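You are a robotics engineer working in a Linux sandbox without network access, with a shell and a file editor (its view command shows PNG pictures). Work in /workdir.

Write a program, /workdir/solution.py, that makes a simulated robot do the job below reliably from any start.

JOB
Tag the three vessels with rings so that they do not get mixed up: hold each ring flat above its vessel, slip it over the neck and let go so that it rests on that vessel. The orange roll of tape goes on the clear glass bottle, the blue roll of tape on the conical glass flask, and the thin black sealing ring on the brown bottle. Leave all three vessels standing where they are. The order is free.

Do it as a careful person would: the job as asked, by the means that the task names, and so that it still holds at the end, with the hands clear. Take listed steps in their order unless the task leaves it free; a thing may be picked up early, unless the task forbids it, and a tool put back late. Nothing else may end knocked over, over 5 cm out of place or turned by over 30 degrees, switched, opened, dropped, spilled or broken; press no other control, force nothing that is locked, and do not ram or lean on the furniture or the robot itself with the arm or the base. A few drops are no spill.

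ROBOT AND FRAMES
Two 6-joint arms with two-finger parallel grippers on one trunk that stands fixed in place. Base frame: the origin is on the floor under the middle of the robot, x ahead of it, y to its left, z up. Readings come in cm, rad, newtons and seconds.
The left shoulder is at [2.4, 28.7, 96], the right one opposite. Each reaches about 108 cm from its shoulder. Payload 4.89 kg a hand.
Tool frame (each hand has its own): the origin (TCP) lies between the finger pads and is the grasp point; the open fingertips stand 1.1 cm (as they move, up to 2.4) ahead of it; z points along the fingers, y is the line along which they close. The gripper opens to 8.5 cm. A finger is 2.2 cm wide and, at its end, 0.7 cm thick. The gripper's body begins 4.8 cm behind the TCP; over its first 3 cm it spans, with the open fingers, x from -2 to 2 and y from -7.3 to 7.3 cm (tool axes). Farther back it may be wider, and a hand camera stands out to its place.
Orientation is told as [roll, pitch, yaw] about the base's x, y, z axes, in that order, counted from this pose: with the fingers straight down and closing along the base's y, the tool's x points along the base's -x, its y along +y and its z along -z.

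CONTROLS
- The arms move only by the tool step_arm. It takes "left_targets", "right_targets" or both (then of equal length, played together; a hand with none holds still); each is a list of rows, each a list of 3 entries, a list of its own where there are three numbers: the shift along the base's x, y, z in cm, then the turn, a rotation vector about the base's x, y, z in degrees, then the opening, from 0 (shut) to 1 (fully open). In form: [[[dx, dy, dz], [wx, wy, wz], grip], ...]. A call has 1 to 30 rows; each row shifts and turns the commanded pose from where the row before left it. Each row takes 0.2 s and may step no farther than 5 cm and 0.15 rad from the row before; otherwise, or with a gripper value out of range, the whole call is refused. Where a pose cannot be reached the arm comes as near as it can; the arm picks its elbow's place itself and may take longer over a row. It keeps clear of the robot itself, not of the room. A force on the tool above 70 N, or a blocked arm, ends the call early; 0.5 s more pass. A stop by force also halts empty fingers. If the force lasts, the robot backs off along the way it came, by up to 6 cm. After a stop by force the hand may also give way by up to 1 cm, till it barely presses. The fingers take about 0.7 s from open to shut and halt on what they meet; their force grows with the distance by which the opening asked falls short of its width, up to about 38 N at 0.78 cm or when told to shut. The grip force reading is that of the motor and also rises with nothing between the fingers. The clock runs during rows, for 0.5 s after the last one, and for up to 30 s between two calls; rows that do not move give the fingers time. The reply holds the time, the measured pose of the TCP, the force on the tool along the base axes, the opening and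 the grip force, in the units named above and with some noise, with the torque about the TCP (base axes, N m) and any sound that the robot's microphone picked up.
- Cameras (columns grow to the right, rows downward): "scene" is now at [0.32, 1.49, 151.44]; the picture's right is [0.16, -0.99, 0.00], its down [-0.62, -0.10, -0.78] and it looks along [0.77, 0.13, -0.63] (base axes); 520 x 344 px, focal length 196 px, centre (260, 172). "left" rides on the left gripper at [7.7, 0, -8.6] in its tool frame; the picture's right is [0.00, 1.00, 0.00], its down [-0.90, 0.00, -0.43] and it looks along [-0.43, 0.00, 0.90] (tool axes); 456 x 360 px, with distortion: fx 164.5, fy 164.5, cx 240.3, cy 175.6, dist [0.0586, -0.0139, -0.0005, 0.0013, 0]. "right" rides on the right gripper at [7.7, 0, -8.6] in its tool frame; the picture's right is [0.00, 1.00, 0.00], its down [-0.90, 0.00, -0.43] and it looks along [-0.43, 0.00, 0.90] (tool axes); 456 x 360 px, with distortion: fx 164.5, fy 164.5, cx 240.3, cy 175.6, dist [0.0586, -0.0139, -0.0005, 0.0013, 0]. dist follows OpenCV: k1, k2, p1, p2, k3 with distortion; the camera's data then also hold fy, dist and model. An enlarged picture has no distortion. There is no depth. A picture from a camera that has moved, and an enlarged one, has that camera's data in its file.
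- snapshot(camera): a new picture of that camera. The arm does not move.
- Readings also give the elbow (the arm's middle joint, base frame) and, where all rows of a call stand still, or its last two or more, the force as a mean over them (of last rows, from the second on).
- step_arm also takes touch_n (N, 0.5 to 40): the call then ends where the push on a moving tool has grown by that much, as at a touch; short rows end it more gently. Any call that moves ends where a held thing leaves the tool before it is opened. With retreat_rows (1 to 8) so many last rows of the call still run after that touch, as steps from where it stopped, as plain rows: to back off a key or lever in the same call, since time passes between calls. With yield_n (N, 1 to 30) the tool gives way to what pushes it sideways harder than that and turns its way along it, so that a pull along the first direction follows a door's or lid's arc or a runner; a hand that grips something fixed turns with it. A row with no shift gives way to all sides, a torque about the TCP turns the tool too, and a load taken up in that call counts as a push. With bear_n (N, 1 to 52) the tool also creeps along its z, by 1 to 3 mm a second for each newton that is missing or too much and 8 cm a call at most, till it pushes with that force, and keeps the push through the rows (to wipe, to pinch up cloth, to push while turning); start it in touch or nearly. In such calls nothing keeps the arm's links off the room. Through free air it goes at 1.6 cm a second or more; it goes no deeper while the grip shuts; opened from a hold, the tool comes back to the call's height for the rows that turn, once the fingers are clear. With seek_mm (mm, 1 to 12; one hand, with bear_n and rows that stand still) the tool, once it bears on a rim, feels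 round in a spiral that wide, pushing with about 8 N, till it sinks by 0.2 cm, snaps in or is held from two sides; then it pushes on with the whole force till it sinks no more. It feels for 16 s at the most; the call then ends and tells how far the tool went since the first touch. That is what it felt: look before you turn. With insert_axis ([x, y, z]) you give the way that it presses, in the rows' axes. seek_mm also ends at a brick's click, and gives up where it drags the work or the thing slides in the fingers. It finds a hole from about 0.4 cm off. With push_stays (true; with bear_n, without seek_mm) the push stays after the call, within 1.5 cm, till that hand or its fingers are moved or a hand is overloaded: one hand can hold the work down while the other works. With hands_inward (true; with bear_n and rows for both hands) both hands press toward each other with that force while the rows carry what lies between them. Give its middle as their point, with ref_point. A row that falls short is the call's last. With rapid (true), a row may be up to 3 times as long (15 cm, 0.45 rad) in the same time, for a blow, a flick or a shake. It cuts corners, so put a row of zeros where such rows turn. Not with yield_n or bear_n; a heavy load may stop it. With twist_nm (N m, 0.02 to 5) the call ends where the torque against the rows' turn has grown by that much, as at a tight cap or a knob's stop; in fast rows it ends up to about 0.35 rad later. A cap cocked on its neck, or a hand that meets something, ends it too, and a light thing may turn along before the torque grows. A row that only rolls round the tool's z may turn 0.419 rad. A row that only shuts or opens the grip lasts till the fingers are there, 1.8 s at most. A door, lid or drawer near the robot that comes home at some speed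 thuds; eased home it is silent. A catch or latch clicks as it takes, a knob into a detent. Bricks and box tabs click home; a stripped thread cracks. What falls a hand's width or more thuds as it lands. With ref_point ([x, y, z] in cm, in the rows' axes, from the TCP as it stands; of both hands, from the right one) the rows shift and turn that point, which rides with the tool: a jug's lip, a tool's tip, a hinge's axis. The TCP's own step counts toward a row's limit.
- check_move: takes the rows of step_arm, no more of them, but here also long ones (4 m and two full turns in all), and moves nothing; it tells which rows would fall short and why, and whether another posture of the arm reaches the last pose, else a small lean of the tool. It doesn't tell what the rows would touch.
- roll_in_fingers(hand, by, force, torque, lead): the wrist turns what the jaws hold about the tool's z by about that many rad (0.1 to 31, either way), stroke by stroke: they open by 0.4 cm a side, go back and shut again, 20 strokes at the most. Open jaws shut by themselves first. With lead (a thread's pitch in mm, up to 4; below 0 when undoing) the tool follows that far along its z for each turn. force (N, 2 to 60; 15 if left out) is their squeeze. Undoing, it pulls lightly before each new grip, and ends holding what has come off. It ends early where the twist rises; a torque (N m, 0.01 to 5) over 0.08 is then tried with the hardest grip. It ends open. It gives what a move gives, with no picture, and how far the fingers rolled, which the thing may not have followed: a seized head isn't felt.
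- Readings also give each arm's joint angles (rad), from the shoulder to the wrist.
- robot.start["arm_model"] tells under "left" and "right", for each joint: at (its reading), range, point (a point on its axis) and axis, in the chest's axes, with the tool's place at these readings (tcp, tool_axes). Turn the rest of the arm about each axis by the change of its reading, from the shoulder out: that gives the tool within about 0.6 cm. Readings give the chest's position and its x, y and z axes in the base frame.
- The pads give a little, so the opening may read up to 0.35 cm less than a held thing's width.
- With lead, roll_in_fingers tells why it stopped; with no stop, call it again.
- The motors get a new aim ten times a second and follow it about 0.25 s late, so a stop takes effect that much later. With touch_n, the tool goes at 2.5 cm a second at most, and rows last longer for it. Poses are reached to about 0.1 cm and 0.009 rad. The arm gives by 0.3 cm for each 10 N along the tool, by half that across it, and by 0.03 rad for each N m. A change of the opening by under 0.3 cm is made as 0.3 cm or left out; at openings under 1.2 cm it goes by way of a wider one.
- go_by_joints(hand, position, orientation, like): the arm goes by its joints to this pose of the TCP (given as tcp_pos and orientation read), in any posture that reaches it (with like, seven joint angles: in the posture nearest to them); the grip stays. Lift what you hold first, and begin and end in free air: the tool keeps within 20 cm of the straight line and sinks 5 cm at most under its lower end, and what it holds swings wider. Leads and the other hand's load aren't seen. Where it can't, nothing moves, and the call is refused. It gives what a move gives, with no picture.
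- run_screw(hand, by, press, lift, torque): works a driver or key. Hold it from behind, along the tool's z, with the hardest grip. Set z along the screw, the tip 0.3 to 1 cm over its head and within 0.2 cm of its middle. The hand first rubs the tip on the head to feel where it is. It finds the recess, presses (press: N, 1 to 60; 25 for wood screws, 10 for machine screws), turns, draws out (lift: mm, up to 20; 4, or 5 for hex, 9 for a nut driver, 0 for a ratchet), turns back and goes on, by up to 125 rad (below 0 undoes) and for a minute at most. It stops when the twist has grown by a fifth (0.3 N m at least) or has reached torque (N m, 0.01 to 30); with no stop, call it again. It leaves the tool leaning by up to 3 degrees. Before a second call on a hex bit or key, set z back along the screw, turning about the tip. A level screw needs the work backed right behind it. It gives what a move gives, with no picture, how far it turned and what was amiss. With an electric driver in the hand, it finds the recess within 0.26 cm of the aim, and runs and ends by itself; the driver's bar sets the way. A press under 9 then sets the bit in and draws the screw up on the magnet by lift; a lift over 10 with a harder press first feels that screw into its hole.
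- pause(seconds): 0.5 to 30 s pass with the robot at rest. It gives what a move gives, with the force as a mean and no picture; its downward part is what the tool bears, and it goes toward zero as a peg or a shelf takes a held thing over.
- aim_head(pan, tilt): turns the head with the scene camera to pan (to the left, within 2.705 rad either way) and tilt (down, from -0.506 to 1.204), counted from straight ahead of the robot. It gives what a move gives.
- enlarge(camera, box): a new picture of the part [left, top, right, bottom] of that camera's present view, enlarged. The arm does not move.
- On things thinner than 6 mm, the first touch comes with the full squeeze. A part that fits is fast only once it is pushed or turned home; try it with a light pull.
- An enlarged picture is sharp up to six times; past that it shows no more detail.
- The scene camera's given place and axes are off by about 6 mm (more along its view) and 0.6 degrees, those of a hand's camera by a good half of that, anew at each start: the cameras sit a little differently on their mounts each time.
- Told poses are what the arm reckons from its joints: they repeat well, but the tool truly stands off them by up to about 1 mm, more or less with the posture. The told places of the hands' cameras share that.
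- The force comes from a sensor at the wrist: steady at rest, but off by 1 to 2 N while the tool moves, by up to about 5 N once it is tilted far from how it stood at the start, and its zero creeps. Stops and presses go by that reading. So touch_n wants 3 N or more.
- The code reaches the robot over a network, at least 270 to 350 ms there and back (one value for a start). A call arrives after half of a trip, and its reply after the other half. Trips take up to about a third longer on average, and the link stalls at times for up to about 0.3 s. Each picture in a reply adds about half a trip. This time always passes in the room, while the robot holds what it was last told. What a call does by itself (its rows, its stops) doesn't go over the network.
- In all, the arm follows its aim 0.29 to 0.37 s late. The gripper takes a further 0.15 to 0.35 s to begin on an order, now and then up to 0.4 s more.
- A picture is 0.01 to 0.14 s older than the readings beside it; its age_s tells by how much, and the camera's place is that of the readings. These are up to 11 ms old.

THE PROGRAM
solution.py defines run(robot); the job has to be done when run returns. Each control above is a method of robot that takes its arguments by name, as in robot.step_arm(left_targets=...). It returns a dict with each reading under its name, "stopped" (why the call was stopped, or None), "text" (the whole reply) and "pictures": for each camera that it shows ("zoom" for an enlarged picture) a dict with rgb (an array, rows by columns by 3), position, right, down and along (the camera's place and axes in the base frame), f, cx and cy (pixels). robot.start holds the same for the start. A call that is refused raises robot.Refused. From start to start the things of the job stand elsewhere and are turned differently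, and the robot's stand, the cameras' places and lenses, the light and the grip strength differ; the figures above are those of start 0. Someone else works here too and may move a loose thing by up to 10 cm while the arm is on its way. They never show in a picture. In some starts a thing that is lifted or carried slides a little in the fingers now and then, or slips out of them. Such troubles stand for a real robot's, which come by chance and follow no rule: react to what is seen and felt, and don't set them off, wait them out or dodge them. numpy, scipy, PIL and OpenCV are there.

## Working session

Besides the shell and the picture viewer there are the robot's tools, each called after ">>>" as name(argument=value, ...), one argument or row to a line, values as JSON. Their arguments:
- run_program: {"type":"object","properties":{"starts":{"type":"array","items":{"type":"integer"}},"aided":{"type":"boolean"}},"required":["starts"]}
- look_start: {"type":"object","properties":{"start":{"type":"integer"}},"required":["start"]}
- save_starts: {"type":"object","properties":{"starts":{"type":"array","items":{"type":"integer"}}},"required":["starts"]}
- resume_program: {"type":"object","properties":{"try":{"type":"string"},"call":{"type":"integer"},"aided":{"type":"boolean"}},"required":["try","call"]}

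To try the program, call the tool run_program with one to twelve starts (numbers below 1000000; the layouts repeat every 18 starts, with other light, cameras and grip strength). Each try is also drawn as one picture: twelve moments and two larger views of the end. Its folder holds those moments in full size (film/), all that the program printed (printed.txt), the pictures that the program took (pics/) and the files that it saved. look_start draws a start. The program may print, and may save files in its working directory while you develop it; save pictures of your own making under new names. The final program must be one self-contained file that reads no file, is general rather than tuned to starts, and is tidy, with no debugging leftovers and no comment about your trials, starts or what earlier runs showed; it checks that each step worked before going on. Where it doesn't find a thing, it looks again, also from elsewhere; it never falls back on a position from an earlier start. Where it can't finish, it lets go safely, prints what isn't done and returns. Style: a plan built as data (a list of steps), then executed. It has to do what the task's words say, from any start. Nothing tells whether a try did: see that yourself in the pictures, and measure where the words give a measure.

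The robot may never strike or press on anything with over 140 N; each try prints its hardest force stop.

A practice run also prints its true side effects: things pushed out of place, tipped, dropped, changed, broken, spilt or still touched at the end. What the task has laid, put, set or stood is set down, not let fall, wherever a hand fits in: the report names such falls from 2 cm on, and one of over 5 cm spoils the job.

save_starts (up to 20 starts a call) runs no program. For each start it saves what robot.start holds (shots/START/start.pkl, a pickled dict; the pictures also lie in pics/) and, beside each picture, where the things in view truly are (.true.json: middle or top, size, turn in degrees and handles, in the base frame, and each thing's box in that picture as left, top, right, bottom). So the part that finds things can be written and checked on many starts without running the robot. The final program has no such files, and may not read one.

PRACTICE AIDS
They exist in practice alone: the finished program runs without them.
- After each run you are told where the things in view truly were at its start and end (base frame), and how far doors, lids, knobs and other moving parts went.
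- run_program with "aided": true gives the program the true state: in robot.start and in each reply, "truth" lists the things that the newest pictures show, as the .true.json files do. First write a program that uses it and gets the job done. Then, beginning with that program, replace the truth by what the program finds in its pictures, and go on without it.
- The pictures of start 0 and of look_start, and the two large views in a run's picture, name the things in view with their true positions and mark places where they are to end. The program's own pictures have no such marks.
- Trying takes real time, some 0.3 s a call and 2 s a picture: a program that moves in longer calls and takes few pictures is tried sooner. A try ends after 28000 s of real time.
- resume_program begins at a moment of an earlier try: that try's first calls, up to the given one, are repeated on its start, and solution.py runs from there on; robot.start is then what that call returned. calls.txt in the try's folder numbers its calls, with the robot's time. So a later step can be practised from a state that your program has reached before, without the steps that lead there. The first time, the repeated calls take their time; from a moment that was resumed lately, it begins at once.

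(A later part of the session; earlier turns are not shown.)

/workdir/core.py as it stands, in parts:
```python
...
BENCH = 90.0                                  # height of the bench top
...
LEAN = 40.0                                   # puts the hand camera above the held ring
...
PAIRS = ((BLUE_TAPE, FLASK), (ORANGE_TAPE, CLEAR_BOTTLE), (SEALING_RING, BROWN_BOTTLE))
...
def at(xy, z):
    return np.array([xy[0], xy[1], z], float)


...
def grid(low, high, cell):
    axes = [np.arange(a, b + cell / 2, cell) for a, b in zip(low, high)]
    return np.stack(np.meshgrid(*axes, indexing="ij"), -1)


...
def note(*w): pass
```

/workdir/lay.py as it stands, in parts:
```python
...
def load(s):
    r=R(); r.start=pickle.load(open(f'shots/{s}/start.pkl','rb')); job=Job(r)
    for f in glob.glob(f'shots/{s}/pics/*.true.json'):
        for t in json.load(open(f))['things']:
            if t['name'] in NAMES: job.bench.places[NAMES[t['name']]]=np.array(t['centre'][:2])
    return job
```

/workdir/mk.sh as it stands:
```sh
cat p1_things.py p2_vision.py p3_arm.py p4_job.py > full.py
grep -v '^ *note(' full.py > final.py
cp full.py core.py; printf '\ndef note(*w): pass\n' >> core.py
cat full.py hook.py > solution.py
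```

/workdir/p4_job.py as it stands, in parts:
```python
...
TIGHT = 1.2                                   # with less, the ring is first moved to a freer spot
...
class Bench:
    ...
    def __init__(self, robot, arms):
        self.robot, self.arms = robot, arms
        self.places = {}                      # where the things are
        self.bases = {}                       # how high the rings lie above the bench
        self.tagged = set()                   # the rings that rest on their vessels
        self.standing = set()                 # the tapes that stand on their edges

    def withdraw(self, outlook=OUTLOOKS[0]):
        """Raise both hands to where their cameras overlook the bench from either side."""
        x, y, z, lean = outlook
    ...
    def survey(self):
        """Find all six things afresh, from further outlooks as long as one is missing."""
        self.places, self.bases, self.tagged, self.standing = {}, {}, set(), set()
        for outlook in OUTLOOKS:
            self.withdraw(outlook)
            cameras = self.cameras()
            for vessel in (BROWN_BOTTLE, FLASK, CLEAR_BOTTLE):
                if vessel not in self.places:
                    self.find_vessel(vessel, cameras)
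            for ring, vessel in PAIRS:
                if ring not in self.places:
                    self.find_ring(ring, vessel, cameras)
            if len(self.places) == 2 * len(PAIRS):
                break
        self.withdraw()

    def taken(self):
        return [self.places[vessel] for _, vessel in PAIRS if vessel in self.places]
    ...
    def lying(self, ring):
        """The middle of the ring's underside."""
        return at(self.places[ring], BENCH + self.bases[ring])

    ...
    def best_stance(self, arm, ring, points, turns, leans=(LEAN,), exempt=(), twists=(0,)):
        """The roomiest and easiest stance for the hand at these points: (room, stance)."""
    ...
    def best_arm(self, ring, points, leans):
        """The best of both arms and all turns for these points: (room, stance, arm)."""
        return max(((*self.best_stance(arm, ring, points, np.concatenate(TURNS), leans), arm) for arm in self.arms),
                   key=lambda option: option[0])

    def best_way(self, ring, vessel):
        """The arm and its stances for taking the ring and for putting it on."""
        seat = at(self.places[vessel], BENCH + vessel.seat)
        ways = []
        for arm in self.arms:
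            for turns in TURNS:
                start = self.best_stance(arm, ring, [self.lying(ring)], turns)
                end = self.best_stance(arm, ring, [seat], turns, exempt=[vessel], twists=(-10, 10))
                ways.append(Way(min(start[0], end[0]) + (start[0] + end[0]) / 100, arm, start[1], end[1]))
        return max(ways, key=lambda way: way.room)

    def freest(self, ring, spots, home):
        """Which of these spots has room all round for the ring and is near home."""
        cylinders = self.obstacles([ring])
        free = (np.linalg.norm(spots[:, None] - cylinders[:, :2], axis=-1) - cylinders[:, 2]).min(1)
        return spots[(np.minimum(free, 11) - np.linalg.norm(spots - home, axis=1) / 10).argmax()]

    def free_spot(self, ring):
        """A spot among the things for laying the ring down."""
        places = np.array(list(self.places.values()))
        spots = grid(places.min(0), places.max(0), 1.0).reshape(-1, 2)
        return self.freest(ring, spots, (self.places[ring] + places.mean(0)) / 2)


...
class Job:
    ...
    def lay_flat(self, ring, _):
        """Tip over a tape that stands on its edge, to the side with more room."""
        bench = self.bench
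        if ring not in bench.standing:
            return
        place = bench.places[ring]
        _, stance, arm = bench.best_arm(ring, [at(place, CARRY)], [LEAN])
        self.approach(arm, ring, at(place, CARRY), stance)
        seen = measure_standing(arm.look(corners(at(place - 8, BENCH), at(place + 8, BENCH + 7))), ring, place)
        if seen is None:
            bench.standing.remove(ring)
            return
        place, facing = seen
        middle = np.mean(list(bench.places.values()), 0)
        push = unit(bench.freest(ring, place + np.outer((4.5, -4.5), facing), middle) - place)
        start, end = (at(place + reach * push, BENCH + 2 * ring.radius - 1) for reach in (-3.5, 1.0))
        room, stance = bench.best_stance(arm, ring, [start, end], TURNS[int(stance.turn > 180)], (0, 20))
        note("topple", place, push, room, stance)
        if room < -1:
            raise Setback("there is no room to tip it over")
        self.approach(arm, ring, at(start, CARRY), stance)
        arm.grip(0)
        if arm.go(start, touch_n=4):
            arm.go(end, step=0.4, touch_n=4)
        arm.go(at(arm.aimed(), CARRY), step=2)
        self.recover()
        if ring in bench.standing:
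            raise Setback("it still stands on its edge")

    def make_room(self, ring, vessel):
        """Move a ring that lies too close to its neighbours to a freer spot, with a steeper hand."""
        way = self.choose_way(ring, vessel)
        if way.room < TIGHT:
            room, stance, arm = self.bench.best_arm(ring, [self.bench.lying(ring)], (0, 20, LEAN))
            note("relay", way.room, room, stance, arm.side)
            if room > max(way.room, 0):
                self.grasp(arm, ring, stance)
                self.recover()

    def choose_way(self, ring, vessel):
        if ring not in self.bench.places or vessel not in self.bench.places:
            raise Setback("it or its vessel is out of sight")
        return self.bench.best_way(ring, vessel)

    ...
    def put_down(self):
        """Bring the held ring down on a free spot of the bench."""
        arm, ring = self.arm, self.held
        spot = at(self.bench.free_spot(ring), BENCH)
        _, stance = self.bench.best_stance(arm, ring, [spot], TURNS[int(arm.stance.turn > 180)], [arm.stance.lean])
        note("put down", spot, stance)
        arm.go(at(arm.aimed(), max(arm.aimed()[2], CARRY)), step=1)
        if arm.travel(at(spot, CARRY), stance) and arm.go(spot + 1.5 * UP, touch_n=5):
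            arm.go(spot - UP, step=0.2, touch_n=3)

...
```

```bash
cd /workdir && cat p2_vision.py hook.py ev.py && ls runs && awk '{print}' runs/022_start39/log.txt | grep -v '^CALL' | cut -c1-200 | tail -90
```

```text
# ---------------------------------------------------------------- seeing

CELL = 0.15                                   # grid of the search maps
SIGN = {"rise": 1.0, "fall": -1.0}
FAINT = {"grey": 0.04, "warm": 0.02}          # the step in each channel that counts as an edge


class View:
    """A picture with its camera."""

    def __init__(self, picture):
        self.picture = picture
        self.eye = np.array(picture["position"], float)
        self.axes = np.array([picture["right"], picture["down"], picture["along"]], float).T
        rgb = np.asarray(picture["rgb"], np.float32)
        self.size = np.array(rgb.shape[1::-1])
        red, green, blue = np.moveaxis(rgb, 2, 0) / (rgb.sum(2) + 30)
        self.channels = {"grey": np.log(rgb.mean(2) + 15), "warm": red - blue,
                         "orange": np.float32((red - green > 0.12) & (green - blue > 0.06)),
                         "blue": np.float32((blue - red > 0.17) & (blue - green > 0.1))}

    def pixels(self, points):
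        local = (np.asarray(points) - self.eye) @ self.axes
        depth = np.maximum(local[..., 2], 1e-3)
        x, y = local[..., 0] / depth, local[..., 1] / depth
        if self.picture.get("dist") is not None:
            k1, k2, p1, p2, k3 = self.picture["dist"]
            rr = np.minimum(x * x + y * y, 4.0)
            k = 1 + rr * (k1 + rr * (k2 + rr * k3))
            x, y = (x * k + 2 * p1 * x * y + p2 * (rr + 2 * x * x),
                    y * k + p1 * (rr + 2 * y * y) + 2 * p2 * x * y)
        f = self.picture["f"]
        return np.stack([self.picture["cx"] + f * x,
                         self.picture["cy"] + self.picture.get("fy", f) * y], -1)

    def sample(self, channel, points):
        """The channel at a two-dimensional array of points, and which of them are in view."""
        pixels = self.pixels(points).astype(np.float32)
        values = cv2.remap(self.channels[channel], pixels, None, cv2.INTER_CUBIC,
                           borderMode=cv2.BORDER_REPLICATE)
        return values, ((pixels > 1) & (pixels < self.size - 2)).all(-1)

    def level(self, channel, xy, z):
        return self.sample(channel, np.dstack([xy, np.full(xy.shape[:2], z)]))

    def box_round(self, points):
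        """The box to enlarge so that it shows these points."""
        pixels = self.pixels(points)
        low, high = np.clip([pixels.min(0), pixels.max(0)], 0, self.size)
        span = self.size * np.clip(((high - low) / self.size).max(), 1 / 6, 1)
        corner = np.clip((low + high - span) / 2, 0, self.size - span)
        return [int(v) for v in (*corner, *(corner + span))]


def grid(low, high, cell):
    axes = [np.arange(a, b + cell / 2, cell) for a, b in zip(low, high)]
    return np.stack(np.meshgrid(*axes, indexing="ij"), -1)


def corners(low, high):
    return np.stack(np.meshgrid(*zip(low, high)), -1).reshape(-1, 3)


def widen(scores, radius):
    size = 2 * int(radius / CELL) + 1
    return cv2.dilate(scores, cv2.getStructuringElement(cv2.MORPH_ELLIPSE, (size, size)))


def mark_scores(view, mark, xy, base):
    """For each cell of xy, how much of the mark shows (up to 1) if the thing stands there."""
    image, seen = view.level(mark.channel, xy, base + mark.z)
    image = cv2.GaussianBlur(image, (0, 0), mark.blur / CELL)
    if mark.kind == "patch":
        return image * seen
    if mark.kind == "flanks":
        ray = xy - view.eye[:2]
        ray /= np.linalg.norm(ray, axis=-1, keepdims=True) + 1e-6
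        cells = np.dstack(np.indices(image.shape)[::-1])

        def aside(distance):
            where = (cells + ray * (1, -1) * distance / CELL).astype(np.float32)
            return cv2.remap(image, where, None, cv2.INTER_LINEAR, borderMode=cv2.BORDER_REPLICATE)

        gap = 4 * mark.blur
        dips = [np.minimum(aside(r - gap), aside(r + gap)) - aside(r) for r in (mark.r, -mark.r)]
        return np.tanh(np.minimum(*dips) / mark.contrast) * seen

    reach = (int(mark.r / CELL) + 3) * CELL
    x, y = np.moveaxis(grid((-reach, -reach), (reach, reach), CELL), -1, 0)
    band = np.exp(-((np.hypot(x, y) - mark.r) / CELL) ** 2)
    angle = np.arctan2(y, x)
    spacing = CELL / mark.blur
    gx, gy = np.gradient(image, spacing)
    if mark.kind == "line":
        xx, cross = np.gradient(gx, spacing)
        yy = np.gradient(gy, spacing, axis=1)
        split = np.hypot(xx - yy, 2 * cross) + 1e-9
        across, along = (xx + yy + split) / 2, (xx + yy - split) / 2
        gain = np.maximum(across, 0) / np.sqrt(across ** 2 + along ** 2 + mark.contrast ** 2) / split
        parts = ((gain * (xx - yy), np.cos(2 * angle)), (gain * 2 * cross, np.sin(2 * angle)))
    else:
        gain = SIGN[mark.kind] / np.sqrt(gx ** 2 + gy ** 2 + mark.contrast ** 2)
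        parts = ((gain * gx, np.cos(angle)), (gain * gy, np.sin(angle)))
    return sum(cv2.filter2D(np.float32(field * seen), -1, np.float32(band * wave / band.sum()),
                            borderType=cv2.BORDER_CONSTANT) for field, wave in parts)


def locate(marks, cameras, area, base=BENCH, taken=()):
    """How well, and where, the marks show best in the area, away from the places taken.

    Each camera is (views, slack), where slack is how far off that camera may put a thing.
    """
    xy = grid(np.subtract(area[0], 4), np.add(area[1], 4), CELL)
    maps = [np.mean([widen(np.max([mark_scores(view, mark, xy, base) for view in views], 0), 0.3)
                     for mark in marks], 0) for views, _ in cameras]
    joint = np.mean([widen(scores, slack) for scores, (_, slack) in zip(maps, cameras)], 0)
    joint[((xy < area[0]) | (xy > area[1])).any(-1)] = -1
    for place in taken:
        joint[np.linalg.norm(xy - place, axis=-1) < 4.5] = -1
    peak = np.unravel_index(cv2.GaussianBlur(joint, (0, 0), 2).argmax(), joint.shape)
    distance = np.linalg.norm(xy - xy[peak], axis=-1)
    places, weights = [], []
    for scores, (_, slack) in zip(maps, cameras):
        near = np.where(distance < slack + 0.5, cv2.GaussianBlur(scores, (0, 0), 2), -1)
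        places.append(xy[np.unravel_index(near.argmax(), near.shape)])
        weights.append(max(near.max(), 0.01) ** 3 / slack ** 2)
    return float(joint[peak]), np.average(places, 0, weights)


def match_circles(view, channel, circles, guess, z, reach, scales, cell=0.04):
    """Where concentric circles (radius, kind) fit best on the level z: (score, centre, scale).

    Faint edges count as much as strong ones, so that a whole circle wins over a bright arc.
    """
    half = (int(max(r for r, _ in circles) * max(scales) / cell) + 5) * cell
    margin = int(reach / cell) * cell
    radius = np.linalg.norm(grid((-half, -half), (half, half), cell), axis=-1)
    xy = guess[:2] + grid((-half - margin,) * 2, (half + margin,) * 2, cell)
    image = view.level(channel, xy, z)[0]
    image = np.tanh((cv2.GaussianBlur(image, (0, 0), 0.8) - cv2.GaussianBlur(image, (0, 0), 3)) / FAINT[channel])
    fits = []
    for scale in scales:
        template = 0
        for r, kind in circles:
            t = (radius - r * scale) / (1.5 * cell)
            shape = t * t - 1 if kind == "line" else SIGN[kind] * t
            shape = shape * np.exp(-t * t / 2) / np.maximum(radius, cell)
            template = template + (shape - shape.mean()) / abs(shape).sum() / len(circles)
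        scores = cv2.matchTemplate(image, np.float32(template), cv2.TM_CCORR)
        index = np.unravel_index(scores.argmax(), scores.shape)
        fits.append((scores[index], guess[:2] - margin + cell * np.array(index), scale))
    return max(fits, key=lambda fit: fit[0])


def trace_circle(view, channel, kind, centre, z, radius, spans=(0.1, 0.06)):
    """Refine a circle's centre and radius along rays."""
    angle = np.linspace(0, 2 * np.pi, 120, endpoint=False)
    rays = np.c_[np.cos(angle), np.sin(angle)]
    offsets = np.arange(-0.25, 0.25, 0.005)
    for span in spans:
        profile = view.level(channel, centre + rays[:, None] * (radius + offsets)[:, None], z)[0]
        if kind == "line":
            strength = ndimage.gaussian_filter1d(profile, 8, order=2)
        else:
            strength = SIGN[kind] * ndimage.gaussian_filter1d(profile, 4, order=1)
        found = offsets[np.where(abs(offsets) <= span, strength, -np.inf).argmax(1)]
        terms = np.c_[rays, np.ones(len(rays))]
        weights = np.ones(len(rays))
        for _ in range(12):
            change = np.linalg.lstsq(terms * weights[:, None], found * weights, rcond=None)[0]
            misfit = abs(found - terms @ change)
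            weights = 1 / (1 + (misfit / max(0.012, 1.5 * np.median(misfit))) ** 2)
        centre, radius = centre + change[:2], radius + change[2]
    return centre, radius


def measure_ring(view, ring, guess):
    """The middle of a ring's underside and its axis, seen from close above; None if not there."""
    edge = ring.marks[0]
    z = guess[2] + edge.z
    circles = [(mark.r, mark.kind) for mark in ring.marks]
    score, centre, scale = match_circles(view, edge.channel, circles, guess, z, 1.2, np.arange(0.88, 1.15, 0.015))
    note("face", score, scale)
    if score < 0.25:
        return None
    centre, radius = trace_circle(view, edge.channel, edge.kind, centre, z, edge.r * scale)
    face = view.eye + (at(centre, z) - view.eye) * edge.r / radius
    under = face - edge.z * UP
    if ring.height < 1:
        return under, UP
    score, centre, _ = match_circles(view, "grey", [(ring.hole, "fall")], under, under[2], 0.6, [1.0], 0.02)
    centre, radius = trace_circle(view, "grey", "fall", centre, under[2], ring.hole, (0.06, 0.05))
    note("under", score, radius)
    if score < 0.2 or abs(radius - ring.hole) > 0.06:
        return None
    under = at(centre, under[2])
    return under, unit(face - under)


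def measure_top(view, vessel, guess, reach):
    """The middle of a vessel's top, seen through the ring above it; None if it does not show."""
    z = BENCH + vessel.height
    score, centre, scale = match_circles(view, "grey", vessel.mouth, guess, z, reach,
                                         np.arange(0.94, 1.07, 0.02), 0.03)
    note("mouth", score, scale)
    radius, kind = vessel.mouth[0]
    return trace_circle(view, "grey", kind, centre, z, radius * scale, (0.08, 0.06))[0] if score > 0.25 else None


def measure_standing(view, ring, guess):
    """The middle of a tape that stands on its edge and the way it faces, seen from above; or None."""
    xy = grid(guess - 7, guess + 7, CELL)
    points = xy[view.level(ring.colour, xy, BENCH + 1.5 * ring.radius)[0] > 0.5]
    if len(points) * CELL ** 2 < ring.radius * ring.height:
        return None
    spreads, directions = np.linalg.eigh(np.cov(points.T))
    note("standing", len(points) * CELL ** 2, spreads)
    return (points.mean(0), directions[:, 0]) if spreads[1] > 1.5 * spreads[0] else None


def camera_shift(view, tcp, axes, gap):
    """How far a hand camera sits from its told place (tool axes), by the open fingers' outline."""
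    run = np.linspace(0.15, 0.85, 8)[:, None]
    points, outwards = [], []
    for side in (1, -1):
        y, z = side * gap / 2, fingertip(gap)
        outline = np.array([(1.1, y + side * 0.6, z), (1.1, y, z), (-1.1, y, z), (-1.1, y, z - 3)])
        for start, end, out in zip(outline, outline[1:], ((0, 0, 1), (0, -side, 0), (0, -side, 0))):
            points.append(start + run * (end - start))
            outwards.append(np.tile(out, (len(run), 1)))
    points, outwards = np.vstack(points), 0.08 * np.vstack(outwards)
    shift = np.zeros(3)
    for cell in (0.1, 0.02):
        trials = shift + grid((-9 * cell,) * 3, (9 * cell,) * 3, cell).reshape(-1, 1, 3)
        outer, inner = (view.sample("grey", tcp + (points + step - trials) @ axes.T)[0]
                        for step in (outwards, -outwards))
        scores = np.tanh(outer - inner).mean(1)
        shift = trials[scores.argmax(), 0]
    return shift




# ======== dev layer
import pickle, traceback
_log = open("log.txt", "w"); _state = {"truth": {}, "t": 0, "n": 0, "pics": []}
_short = {'polyimide tape': 'org', 'blue cleanroom tape': 'blu', 'vacuum centring ring': 'seal', 'di water bottle': 'clr', 'conical flask': 'fla', 'anisole bottle': 'brn'}
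def _f(w):
    if isinstance(w, np.ndarray): return "[" + " ".join("%.2f" % v for v in w.ravel()) + "]"
    if isinstance(w, (float, np.floating)): return "%.2f" % w
    if isinstance(w, (tuple, list)): return "(" + " ".join(_f(v) for v in w) + ")"
    return str(w)
def note(*words):
    _log.write("%6.1f N " % _state["t"] + " ".join(_f(w) for w in words) + "\n"); _log.flush()
class _Spy:
    def __init__(s, robot): s.r = robot; s.start = robot.start; s.Refused = robot.Refused; s.seen(robot.start, "start", {})
    def seen(s, r, name, k):
        _state["t"] = r.get("time", _state["t"]); _state["n"] += 1; ch = []
        for t in r.get("truth", []):
            n = _short.get(t["name"])
            if n:
                v = (*t["centre"], t.get("yaw"), t.get("tilt"))
                if _state["truth"].get(n) != v: ch.append("%s %s" % (n, " ".join("%g" % x for x in v if x is not None)))
                _state["truth"][n] = v
        h = [h for h in ("left", "right") if h + "_targets" in k]
        line = name
        for a in h: line += " %s%d %s %s F%s g%.2f" % (a[0], len(k[a + "_targets"]), r[a + "_tcp_pos"], r[a + "_orientation"], r[a + "_force"], r[a + "_finger_gap"])
        snd = [l for l in r.get("text", "").split("\n") if "sound" in l or "short" in l]
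        _log.write("%6.1f C%d %s %s %s %s\n" % (_state["t"], _state["n"] - 1, line, "| " + "; ".join(ch) if ch else "", "STOP " + r["stopped"][:150] if r.get("stopped") else "", snd or "")); _log.flush()
        for p in r.get("pictures", {}).values():
            if name != "start": _state["pics"].append((_state["t"], k.get("camera"), p, dict(_state["truth"]), {q: r[q] for q in r if "tcp" in q or "orient" in q or "gap" in q}))
    def __getattr__(s, name):
        def call(**k):
            r = getattr(s.r, name)(**k); s.seen(r, name, k); return r
        return call
_run = run
def run(robot):
    try: _run(_Spy(robot))
    finally: pickle.dump(_state["pics"], open("pics.pkl", "wb"))
import sys,re
# print the lines before each setback
n=int(sys.argv[1])
for d in sys.argv[2:]:
    L=open(d+'/log.txt').read().split('\n')
    for i,l in enumerate(L):
        if 'SETBACK' in l:
            print('---',d)
            for k in L[max(0,i-n):i+3]:
                if re.search(r'enlarge\s*$',k): continue
                print(k[:250].replace('step_arm ',''))
002_start1
003_start1
004_start1
005_start1
006_start1
007_start1
008_start1
009_start0
010_start1
011_start1
012_start18
012_start19
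013_start20
013_start21
013_start22
013_start23
013_start24
013_start25
013_start26
013_start27
014_start28
014_start29
014_start30
014_start31
014_start32
014_start33
014_start34
014_start35
015_start19
016_start19
017_start19
017_start21
018_start21
018_start23
018_start26
019_start36
019_start37
019_start38
019_start39
019_start40
019_start41
019_start44
019_start51
020_start39
020_start40
020_start41
022_start39
 388.3 C74 enlarge   
 388.3 N near sealing ring [80.90 18.95] 0.90 [0.05 0.05]
 391.9 C75 step_arm l3 [80.85, 18.89, 93.48] [-0.003, -0.003, 1.881] F[0.0, -0.3, 0.1] g8.48   
 391.9 C76 enlarge   
 391.9 N near sealing ring [80.85 18.90] 0.89 [-0.05 -0.05]
 394.7 C77 step_arm l6 [80.85, 18.79, 92.18] [-0.004, -0.001, 1.883] F[0.1, -0.1, 0.2] g8.48   
 394.7 C78 enlarge   
 394.7 N near sealing ring [80.90 18.95] 0.88 [0.05 0.05]
 397.2 C79 step_arm l2 [80.84, 18.79, 92.21] [-0.003, -0.004, 1.881] F[0.1, 0.1, 0.9] g5.11 | org 73.6 -12.1 104.2 69 4; clr 73.8 -12.2 98.4 -58 0; blu 75.3 1.5 100.9 120 179; fla 75.4 1.5 97.2 -117 0
 400.3 C80 step_arm l10 [80.85, 18.77, 111.13] [-0.003, -0.003, 1.883] F[0.1, -0.1, -0.7] g5.11 | seal 80.6 19.6 109.3 167 180  
 401.6 C81 pause   
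 401.6 N put down [81.27 13.53 90.00] (345.00 0.00)
 402.9 C82 step_arm l1 [80.85, 18.77, 111.14] [-0.003, -0.002, 1.882] F[-0.1, -0.1, -0.6] g5.11   
 405.5 C83 step_arm l8 [81.17, 13.41, 111.13] [-0.007, -0.003, 2.688] F[0.2, 0.2, -0.2] g5.11 | seal 80.3 13.8 109.2 -146 176  
 413.5 C84 step_arm l4 [81.2, 13.41, 93.63] [-0.007, -0.003, 2.686] F[-0.2, -0.1, -0.2] g5.11 | seal 80.4 13.8 91.7 -146 176  
 416.2 C85 step_arm l13 [81.2, 13.4, 92.41] [-0.007, -0.003, 2.686] F[0.1, -0.2, -0.4] g5.11 | seal 80.4 13.8 90.5 -146 179 STOP stopped in row 9 (left hand): the force on the tool changed by as much 
 418.3 C86 step_arm l2 [81.21, 13.4, 92.38] [-0.007, -0.003, 2.686] F[0.3, -0.1, 0.0] g8.51   
 422.1 C87 step_arm l14 [81.22, 13.41, 112.13] [-0.007, -0.002, 2.686] F[-0.4, 0.0, -0.2] g8.51   
 426.5 C88 step_arm l17 [44.24, 44.27, 141.53] [0.005, 0.803, 2.148] F[0.7, -1.9, -0.2] g8.51   
 427.9 C89 aim_head   
 427.9 C90 snapshot   
 427.9 C91 enlarge   
 427.9 C92 enlarge   
 427.9 C93 enlarge   
 427.9 C94 enlarge   
 427.9 C95 enlarge   
 427.9 C96 enlarge   
 427.9 N found brown bottle [72.12 23.54] 0.61
 427.9 N found conical flask [75.36 1.22] 0.67
 427.9 N found clear bottle [74.75 -11.81] 0.41
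 427.9 N found blue tape [75.06 1.06] 0.64 9.90 (0.28 0.64 0.13)
 427.9 N found orange tape [73.14 -12.53] 0.72 13.20 (0.25 0.72 0.16)
 427.9 N found sealing ring [80.63 13.63] 0.63 0.00 (0.63 0.21 0.21)
 427.9 N way 0.28 left (35.00 40.00) (45.00 40.00)
 444.1 C97 step_arm l30 [53.03, 36.36, 123.13] [0.0, -0.002, -0.571] F[0.0, -0.2, -0.5] g8.51   
 450.5 C98 step_arm l27 [80.21, 13.53, 111.42] [0.0, 0.695, -2.85] F[-2.0, -2.3, -1.5] g8.51   
 450.5 C99 enlarge   
 450.5 N near sealing ring [80.58 13.73] 0.93 [-0.05 0.10]
 457.4 C100 step_arm l4 [80.13, 13.66, 98.41] [0.002, 0.696, -2.85] F[-1.7, -1.8, -1.7] g8.51   
 457.4 C101 enlarge   
 457.4 N near sealing ring [80.48 13.78] 0.91 [-0.10 0.05]
 461.1 C102 step_arm l3 [80.03, 13.68, 93.67] [0.002, 0.696, -2.85] F[-1.7, -2.1, -1.6] g8.51   
 461.1 C103 enlarge   
 461.1 N near sealing ring [80.58 13.73] 0.91 [0.10 -0.05]
 463.8 C104 step_arm l6 [80.14, 13.66, 92.41] [0.002, 0.696, -2.85] F[-2.0, -2.2, -1.4] g8.51   
 463.8 C105 enlarge   
 463.8 N near sealing ring [80.48 13.78] 0.92 [-0.10 0.05]
 466.4 C106 step_arm l2 [80.11, 13.64, 92.54] [0.0, 0.696, -2.85] F[-2.6, -2.1, 1.1] g5.20 | seal 80.5 13.7 90.4 -156 180  
 469.4 C107 step_arm l10 [80.19, 13.66, 111.37] [0.001, 0.695, -2.848] F[-2.0, -2.1, -2.2] g5.20 | seal 80.5 13.7 109.2 -156 180  
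 471.2 C108 step_arm l4 [71.75, 23.35, 111.87] [0.005, 0.696, -2.608] F[-2.1, -2.0, -2.0] g5.20 | seal 72.1 23.5 109.7 -142 180  
 472.5 C109 step_arm l1 [71.75, 23.37, 111.85] [0.011, 0.696, -2.604] F[-2.3, -1.8, -2.1] g5.20 | seal 72.1 23.5 109.7 -142 179  
 472.5 C110 enlarge   
 472.5 N face 0.60 0.99
 472.5 N gauge [-1.33 0.03 2.41] [0.00 0.00]
 472.5 N mouth 0.73 1.00
 472.5 N top [72.53 24.08] [0.41 0.55]
 474.7 C111 step_arm l3 [72.02, 23.91, 109.23] [0.014, 0.695, -2.602] F[-2.3, -2.0, -1.8] g5.20 | seal 72.3 24 107 -142 179  
 474.7 C112 enlarge   
 474.7 N face 0.62 1.02
 474.7 N gauge [-1.33 0.03 2.41] [0.00 0.00]
 474.7 N mouth 0.81 1.00
 474.7 N top [72.51 24.08] [-0.02 0.00]
 476.7 C113 step_arm l2 [72.04, 23.92, 108.02] [0.014, 0.695, -2.601] F[-2.2, -1.6, -1.9] g5.20 | seal 72.3 24 105.9 -142 179  
 476.7 C114 enlarge | seal 72.3 24 105.8 -142 179  
 476.7 N face 0.62 1.02
 476.7 N gauge [-1.33 0.03 2.40] [0.00 0.00]
 476.7 N mouth 0.89 1.00
 476.7 N top [72.50 24.10] [-0.01 0.01]
 478.5 C115 step_arm l1 [72.04, 23.92, 108.0] [0.014, 0.695, -2.602] F[-2.1, -1.6, -1.7] g5.20   
 481.0 C116 step_arm l7 [72.04, 23.89, 106.03] [0.014, 0.695, -2.602] F[-2.1, -1.6, -1.7] g5.20 | seal 72.4 24 103.8 -142 179  
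 484.0 C117 step_arm l12 [72.02, 23.98, 104.2] [0.01, 0.7, -2.602] F[-2.3, -1.6, -1.0] g5.20 | seal 72.3 24.1 102 -142 179 STOP stopped in row 11 (left hand): the force on the tool changed by as much 
 484.0 N lowered -0.19
 486.0 C118 step_arm l2 [72.02, 23.89, 104.21] [0.021, 0.695, -2.595] F[-2.0, -1.5, -1.9] g8.51 | seal 72.3 24 102 -143 178  
 488.2 C119 step_arm l6 [72.01, 23.92, 112.7] [0.021, 0.695, -2.595] F[-2.3, -1.7, -2.2] g8.51   
 495.2 C120 step_arm l30 [52.76, 35.2, 123.46] [0.007, -0.011, 0.349] F[-0.1, 0.4, -0.5] g8.51   
 500.5 C121 step_arm l21 [44.6, 43.63, 142.62] [0.012, 0.794, 2.15] F[1.0, -1.9, -0.7] g8.51   
 501.8 C122 aim_head   
 501.8 C123 snapshot   
 501.8 C124 enlarge   
 501.8 C125 enlarge   
 501.8 C126 enlarge   
 501.8 C127 enlarge   
 501.8 C128 enlarge   
 501.8 C129 enlarge   
 501.8 N found brown bottle [72.23 23.11] 0.59
 501.8 N found conical flask [75.31 1.21] 0.67
 501.8 N found clear bottle [74.70 -11.83] 0.41
 501.8 N found blue tape [75.01 1.05] 0.65 9.90 (0.28 0.65 0.12)
 501.8 N found orange tape [73.25 -12.47] 0.73 13.20 (0.25 0.73 0.16)
 501.8 N found sealing ring [72.32 23.66] 0.66 11.70 (0.26 0.66 0.37)
```

View /workdir/start0/pics/000_scene.png

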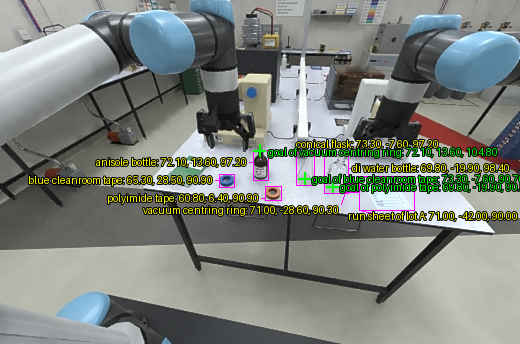

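```bash
cd /workdir && cat lay.py t_lay.py && ls shots | tr '\n' ' ' && python3 - <<'E'
import json,glob
for s in range(18):
    f=glob.glob(f'shots/{s}/pics/*scene*.true.json')
    if not f: print(s,'none'); continue
    T=json.load(open(f[0]))
    T=T if isinstance(T,list) else T.get('things',T)
    print(s,'; '.join('%s %.0f,%.0f'%(t['name'][:9],*(t.get('centre') or t.get('top'))[:2]) for t in T))
E
```

```text
import pickle,json,numpy as np,glob
import core
from core import *
NAMES={'polyimide tape':ORANGE_TAPE,'blue cleanroom tape':BLUE_TAPE,'vacuum centring ring':SEALING_RING,'di water bottle':CLEAR_BOTTLE,'conical flask':FLASK,'anisole bottle':BROWN_BOTTLE}
class R: pass
def load(s):
    r=R(); r.start=pickle.load(open(f'shots/{s}/start.pkl','rb')); job=Job(r)
    for f in glob.glob(f'shots/{s}/pics/*.true.json'):
        for t in json.load(open(f))['things']:
            if t['name'] in NAMES: job.bench.places[NAMES[t['name']]]=np.array(t['centre'][:2])
    return job
from lay import *
import time
for s in range(18):
    job=load(s); b=job.bench; out=[]
    for ring,vessel in PAIRS:
        w=b.best_way(ring,vessel); out.append('%s %.1f %s %d>%d'%(ring.name[:3],w.room,w.arm.side[0],w.start.turn,w.end.turn))
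        b.tagged.add(ring); b.places[ring]=b.places[vessel]
    print(s,' | '.join(out))
0 1 10 11 12 13 14 15 16 17 2 3 39 4 44 5 6 7 8 9 0 polyimide 61,6; di water  70,-20; blue clea 65,28; conical f 73,-8; vacuum ce 71,-29; anisole b 72,14; run sheet 71,-42
1 polyimide 58,-4; di water  76,-32; blue clea 59,27; conical f 82,-4; vacuum ce 78,-18; anisole b 77,16
2 polyimide 62,-6; di water  80,-33; blue clea 65,13; conical f 78,7; vacuum ce 61,-16; anisole b 63,27
3 polyimide 63,10; di water  74,-12; blue clea 63,20; conical f 76,2; vacuum ce 69,-32; anisole b 72,24; bonder lo 73,48; bonder lo 73,48
4 polyimide 60,-4; di water  76,-26; blue clea 80,22; conical f 63,-21; vacuum ce 68,4; anisole b 77,6
5 polyimide 64,-9; di water  80,-24; blue clea 62,3; conical f 82,-10; vacuum ce 59,-24; anisole b 80,8; run sheet 71,-47
6 polyimide 72,-14; di water  82,-34; blue clea 60,16; conical f 59,-12; vacuum ce 66,-30; anisole b 74,7; run sheet 71,-47
7 polyimide 81,-12; di water  78,-24; blue clea 59,10; conical f 63,-17; vacuum ce 66,-27; anisole b 74,13
8 polyimide 59,-2; di water  76,-31; blue clea 66,24; conical f 72,-12; vacuum ce 62,-15; anisole b 61,12; run sheet 71,-47
9 polyimide 71,12; di water  70,-37; blue clea 62,33; conical f 79,-25; vacuum ce 62,-22; anisole b 73,25
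10 polyimide 66,21; di water  71,-27; blue clea 81,21; conical f 76,-13; vacuum ce 82,-2; anisole b 63,6; bonder lo 73,43; bonder lo 73,44
11 polyimide 74,-2; di water  69,-15; blue clea 69,12; conical f 85,-28; vacuum ce 71,-34; anisole b 85,-4
12 polyimide 63,15; di water  86,-33; blue clea 80,17; conical f 85,-8; vacuum ce 74,-11; anisole b 84,29
13 polyimide 64,-8; di water  80,-20; blue clea 73,19; conical f 77,-7; vacuum ce 58,-34; anisole b 77,7; run sheet 71,-52
14 polyimide 60,-16; di water  81,-36; blue clea 78,8; conical f 79,-14; vacuum ce 66,-39; anisole b 64,-4
15 polyimide 60,10; di water  66,-22; blue clea 78,23; conical f 76,-4; vacuum ce 75,-16; anisole b 80,12; bonder lo 73,48
16 polyimide 58,-1; di water  70,-32; blue clea 65,17; conical f 80,-3; vacuum ce 62,-20; anisole b 79,13
17 polyimide 66,-10; di water  73,-22; blue clea 63,24; conical f 81,-7; vacuum ce 59,-21; anisole b 60,11
```

```bash
cd /workdir && python3 - <<'E'
s=open('p4_job.py').read()
s=s.replace('''        self.standing = set()                 # the tapes that stand on their edges

''','''        self.standing = set()                 # the tapes that stand on their edges
        self.history = []                     # all places where things have been seen

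''')
s=s.replace('''                break
        self.withdraw()
''','''                break
        self.history += self.places.values()
        self.withdraw()
''')
s=s.replace('''    def best_way(self, ring, vessel):
        """The arm and its stances for taking the ring and for putting it on."""''','''    def best_way(self, ring, source, vessel):
        """The arm and its stances for taking the ring at the source and for putting it on."""''')
s=s.replace("start = self.best_stance(arm, ring, [self.lying(ring)], turns)","start = self.best_stance(arm, ring, [source], turns)")
s=s.replace('''        """A spot among the things for laying the ring down."""
        places = np.array(list(self.places.values()))
        spots = grid(places.min(0), places.max(0), 1.0).reshape(-1, 2)
        return self.freest(ring, spots, (self.places[ring] + places.mean(0)) / 2)
''','''        """A spot among the things for laying the ring down, if possible in front of the vessels."""
        low, high = np.min(self.history, 0), np.max(self.history, 0)
        home = low[0], (self.places[ring][1] + (low[1] + high[1]) / 2) / 2
        return at(self.freest(ring, grid(low, high, 1.0).reshape(-1, 2), home), BENCH)
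''')
s=s.replace('''        way = self.choose_way(ring, vessel)
        if way.room < TIGHT:
            room, stance, arm = self.bench.best_arm(ring, [self.bench.lying(ring)], (0, 20, LEAN))
            note("relay", way.room, room, stance, arm.side)
            if room > max(way.room, 0):
''','''        bench = self.bench
        way = self.choose_way(ring, vessel)
        if way.room < TIGHT:
            room, stance, arm = bench.best_arm(ring, [bench.lying(ring)], (0, 20, LEAN))
            then = bench.best_way(ring, bench.free_spot(ring), vessel)
            note("relay", way.room, room, then.room, stance, arm.side)
            if min(room, then.room - 0.3) > max(way.room, 0):
''')
s=s.replace("return self.bench.best_way(ring, vessel)","return self.bench.best_way(ring, self.bench.lying(ring), vessel)")
s=s.replace("spot = at(self.bench.free_spot(ring), BENCH)","spot = self.bench.free_spot(ring)")
open('p4_job.py','w').write(s)
E
sh mk.sh && cat > t_lay.py <<'E'
from lay import *
import time
for s in range(18):
    job=load(s); b=job.bench; out=[]
    b.history=list(b.places.values())
    for ring,_ in PAIRS: b.bases[ring]=0
    for ring,vessel in PAIRS:
        w=b.best_way(ring,b.lying(ring),vessel); sp=b.free_spot(ring); w2=b.best_way(ring,sp,vessel)
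        out.append('%s %.1f %s %d>%d [%d,%d %.1f]'%(ring.name[:3],w.room,w.arm.side[0],w.start.turn,w.end.turn,sp[0],sp[1],w2.room))
        b.tagged.add(ring); b.places[ring]=b.places[vessel]; b.bases[ring]=vessel.seat
    print(s,' | '.join(out))
E
time python3 t_lay.py
```

```text
0 blu 2.8 l 325>325 [60,22 2.8] | ora 2.8 r 45>45 [60,3 2.8] | sea 2.7 r 85>45 [60,1 2.8]
1 blu 2.7 r 45>45 [58,12 2.8] | ora 2.8 r 45>45 [58,-3 2.8] | sea 1.9 l 15>45 [58,-9 2.8]
2 blu 2.8 l 45>45 [61,8 2.8] | ora 2.8 r 45>45 [63,-2 2.8] | sea 2.8 l 45>45 [61,-9 2.8]
3 blu 2.4 l 95>45 [62,-3 2.8] | ora 2.8 r 45>45 [62,10 2.8] | sea 2.0 r 45>25 [62,-22 2.8]
4 blu 2.8 l 45>35 [59,15 2.8] | ora 2.8 r 45>45 [59,-6 2.8] | sea 2.8 l 45>45 [59,0 2.8]
5 blu 2.8 r 55>35 [59,5 2.8] | ora 2.8 r 45>45 [59,-8 2.8] | sea 2.8 l 45>45 [59,-15 2.8]
6 blu 2.8 l 45>45 [59,4 2.8] | ora 2.5 r 105>45 [74,-8 2.7] | sea 2.8 r 45>45 [62,-26 2.8]
7 blu 2.8 r 45>45 [59,1 2.8] | ora 1.5 r 275>325 [59,-1 2.8] | sea 2.7 r 85>45 [59,-1 2.8]
8 blu 2.8 l 325>325 [73,4 2.7] | ora 2.8 r 45>45 [58,-1 2.8] | sea 2.8 r 45>45 [58,-3 2.8]
9 blu 2.3 r 15>95 [61,0 2.8] | ora 2.8 r 45>45 [61,4 2.8] | sea 2.8 l 45>45 [61,-12 2.8]
10 blu 2.7 l 325>325 [77,11 2.7] | ora 2.6 r 315>325 [62,20 2.8] | sea 2.7 l 305>325 [76,2 2.6]
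11 blu 2.8 r 325>325 [68,11 2.8] | ora 2.8 l 325>325 [68,0 2.8] | sea 2.7 r 45>45 [68,-30 2.7]
12 blu 1.9 r 15>45 [63,0 2.7] | ora 2.8 r 45>45 [63,6 2.8] | sea 2.7 l 35>45 [63,-6 2.8]
13 blu 2.8 l 325>325 [58,5 2.8] | ora 2.8 r 45>45 [58,-7 2.8] | sea 2.7 r 45>45 [58,-21 2.8]
14 blu 2.2 l 325>325 [72,8 2.2] | ora 2.8 r 45>45 [59,-18 2.8] | sea 2.8 r 45>45 [59,-27 2.8]
15 blu 2.8 l 325>325 [68,22 2.8] | ora 2.8 r 45>45 [60,5 2.8] | sea -0.6 r 115>35 [60,-7 2.8]
16 blu 2.8 r 45>45 [58,13 2.8] | ora 2.8 r 45>45 [58,-4 2.8] | sea 2.8 l 45>45 [58,-13 2.8]
17 blu 2.7 l 325>325 [66,24 2.7] | ora 2.8 r 325>325 [58,-4 2.8] | sea 2.8 r 45>45 [58,-9 2.8]
real	0m8.103s
user	0m8.122s
sys	0m0.088s
```

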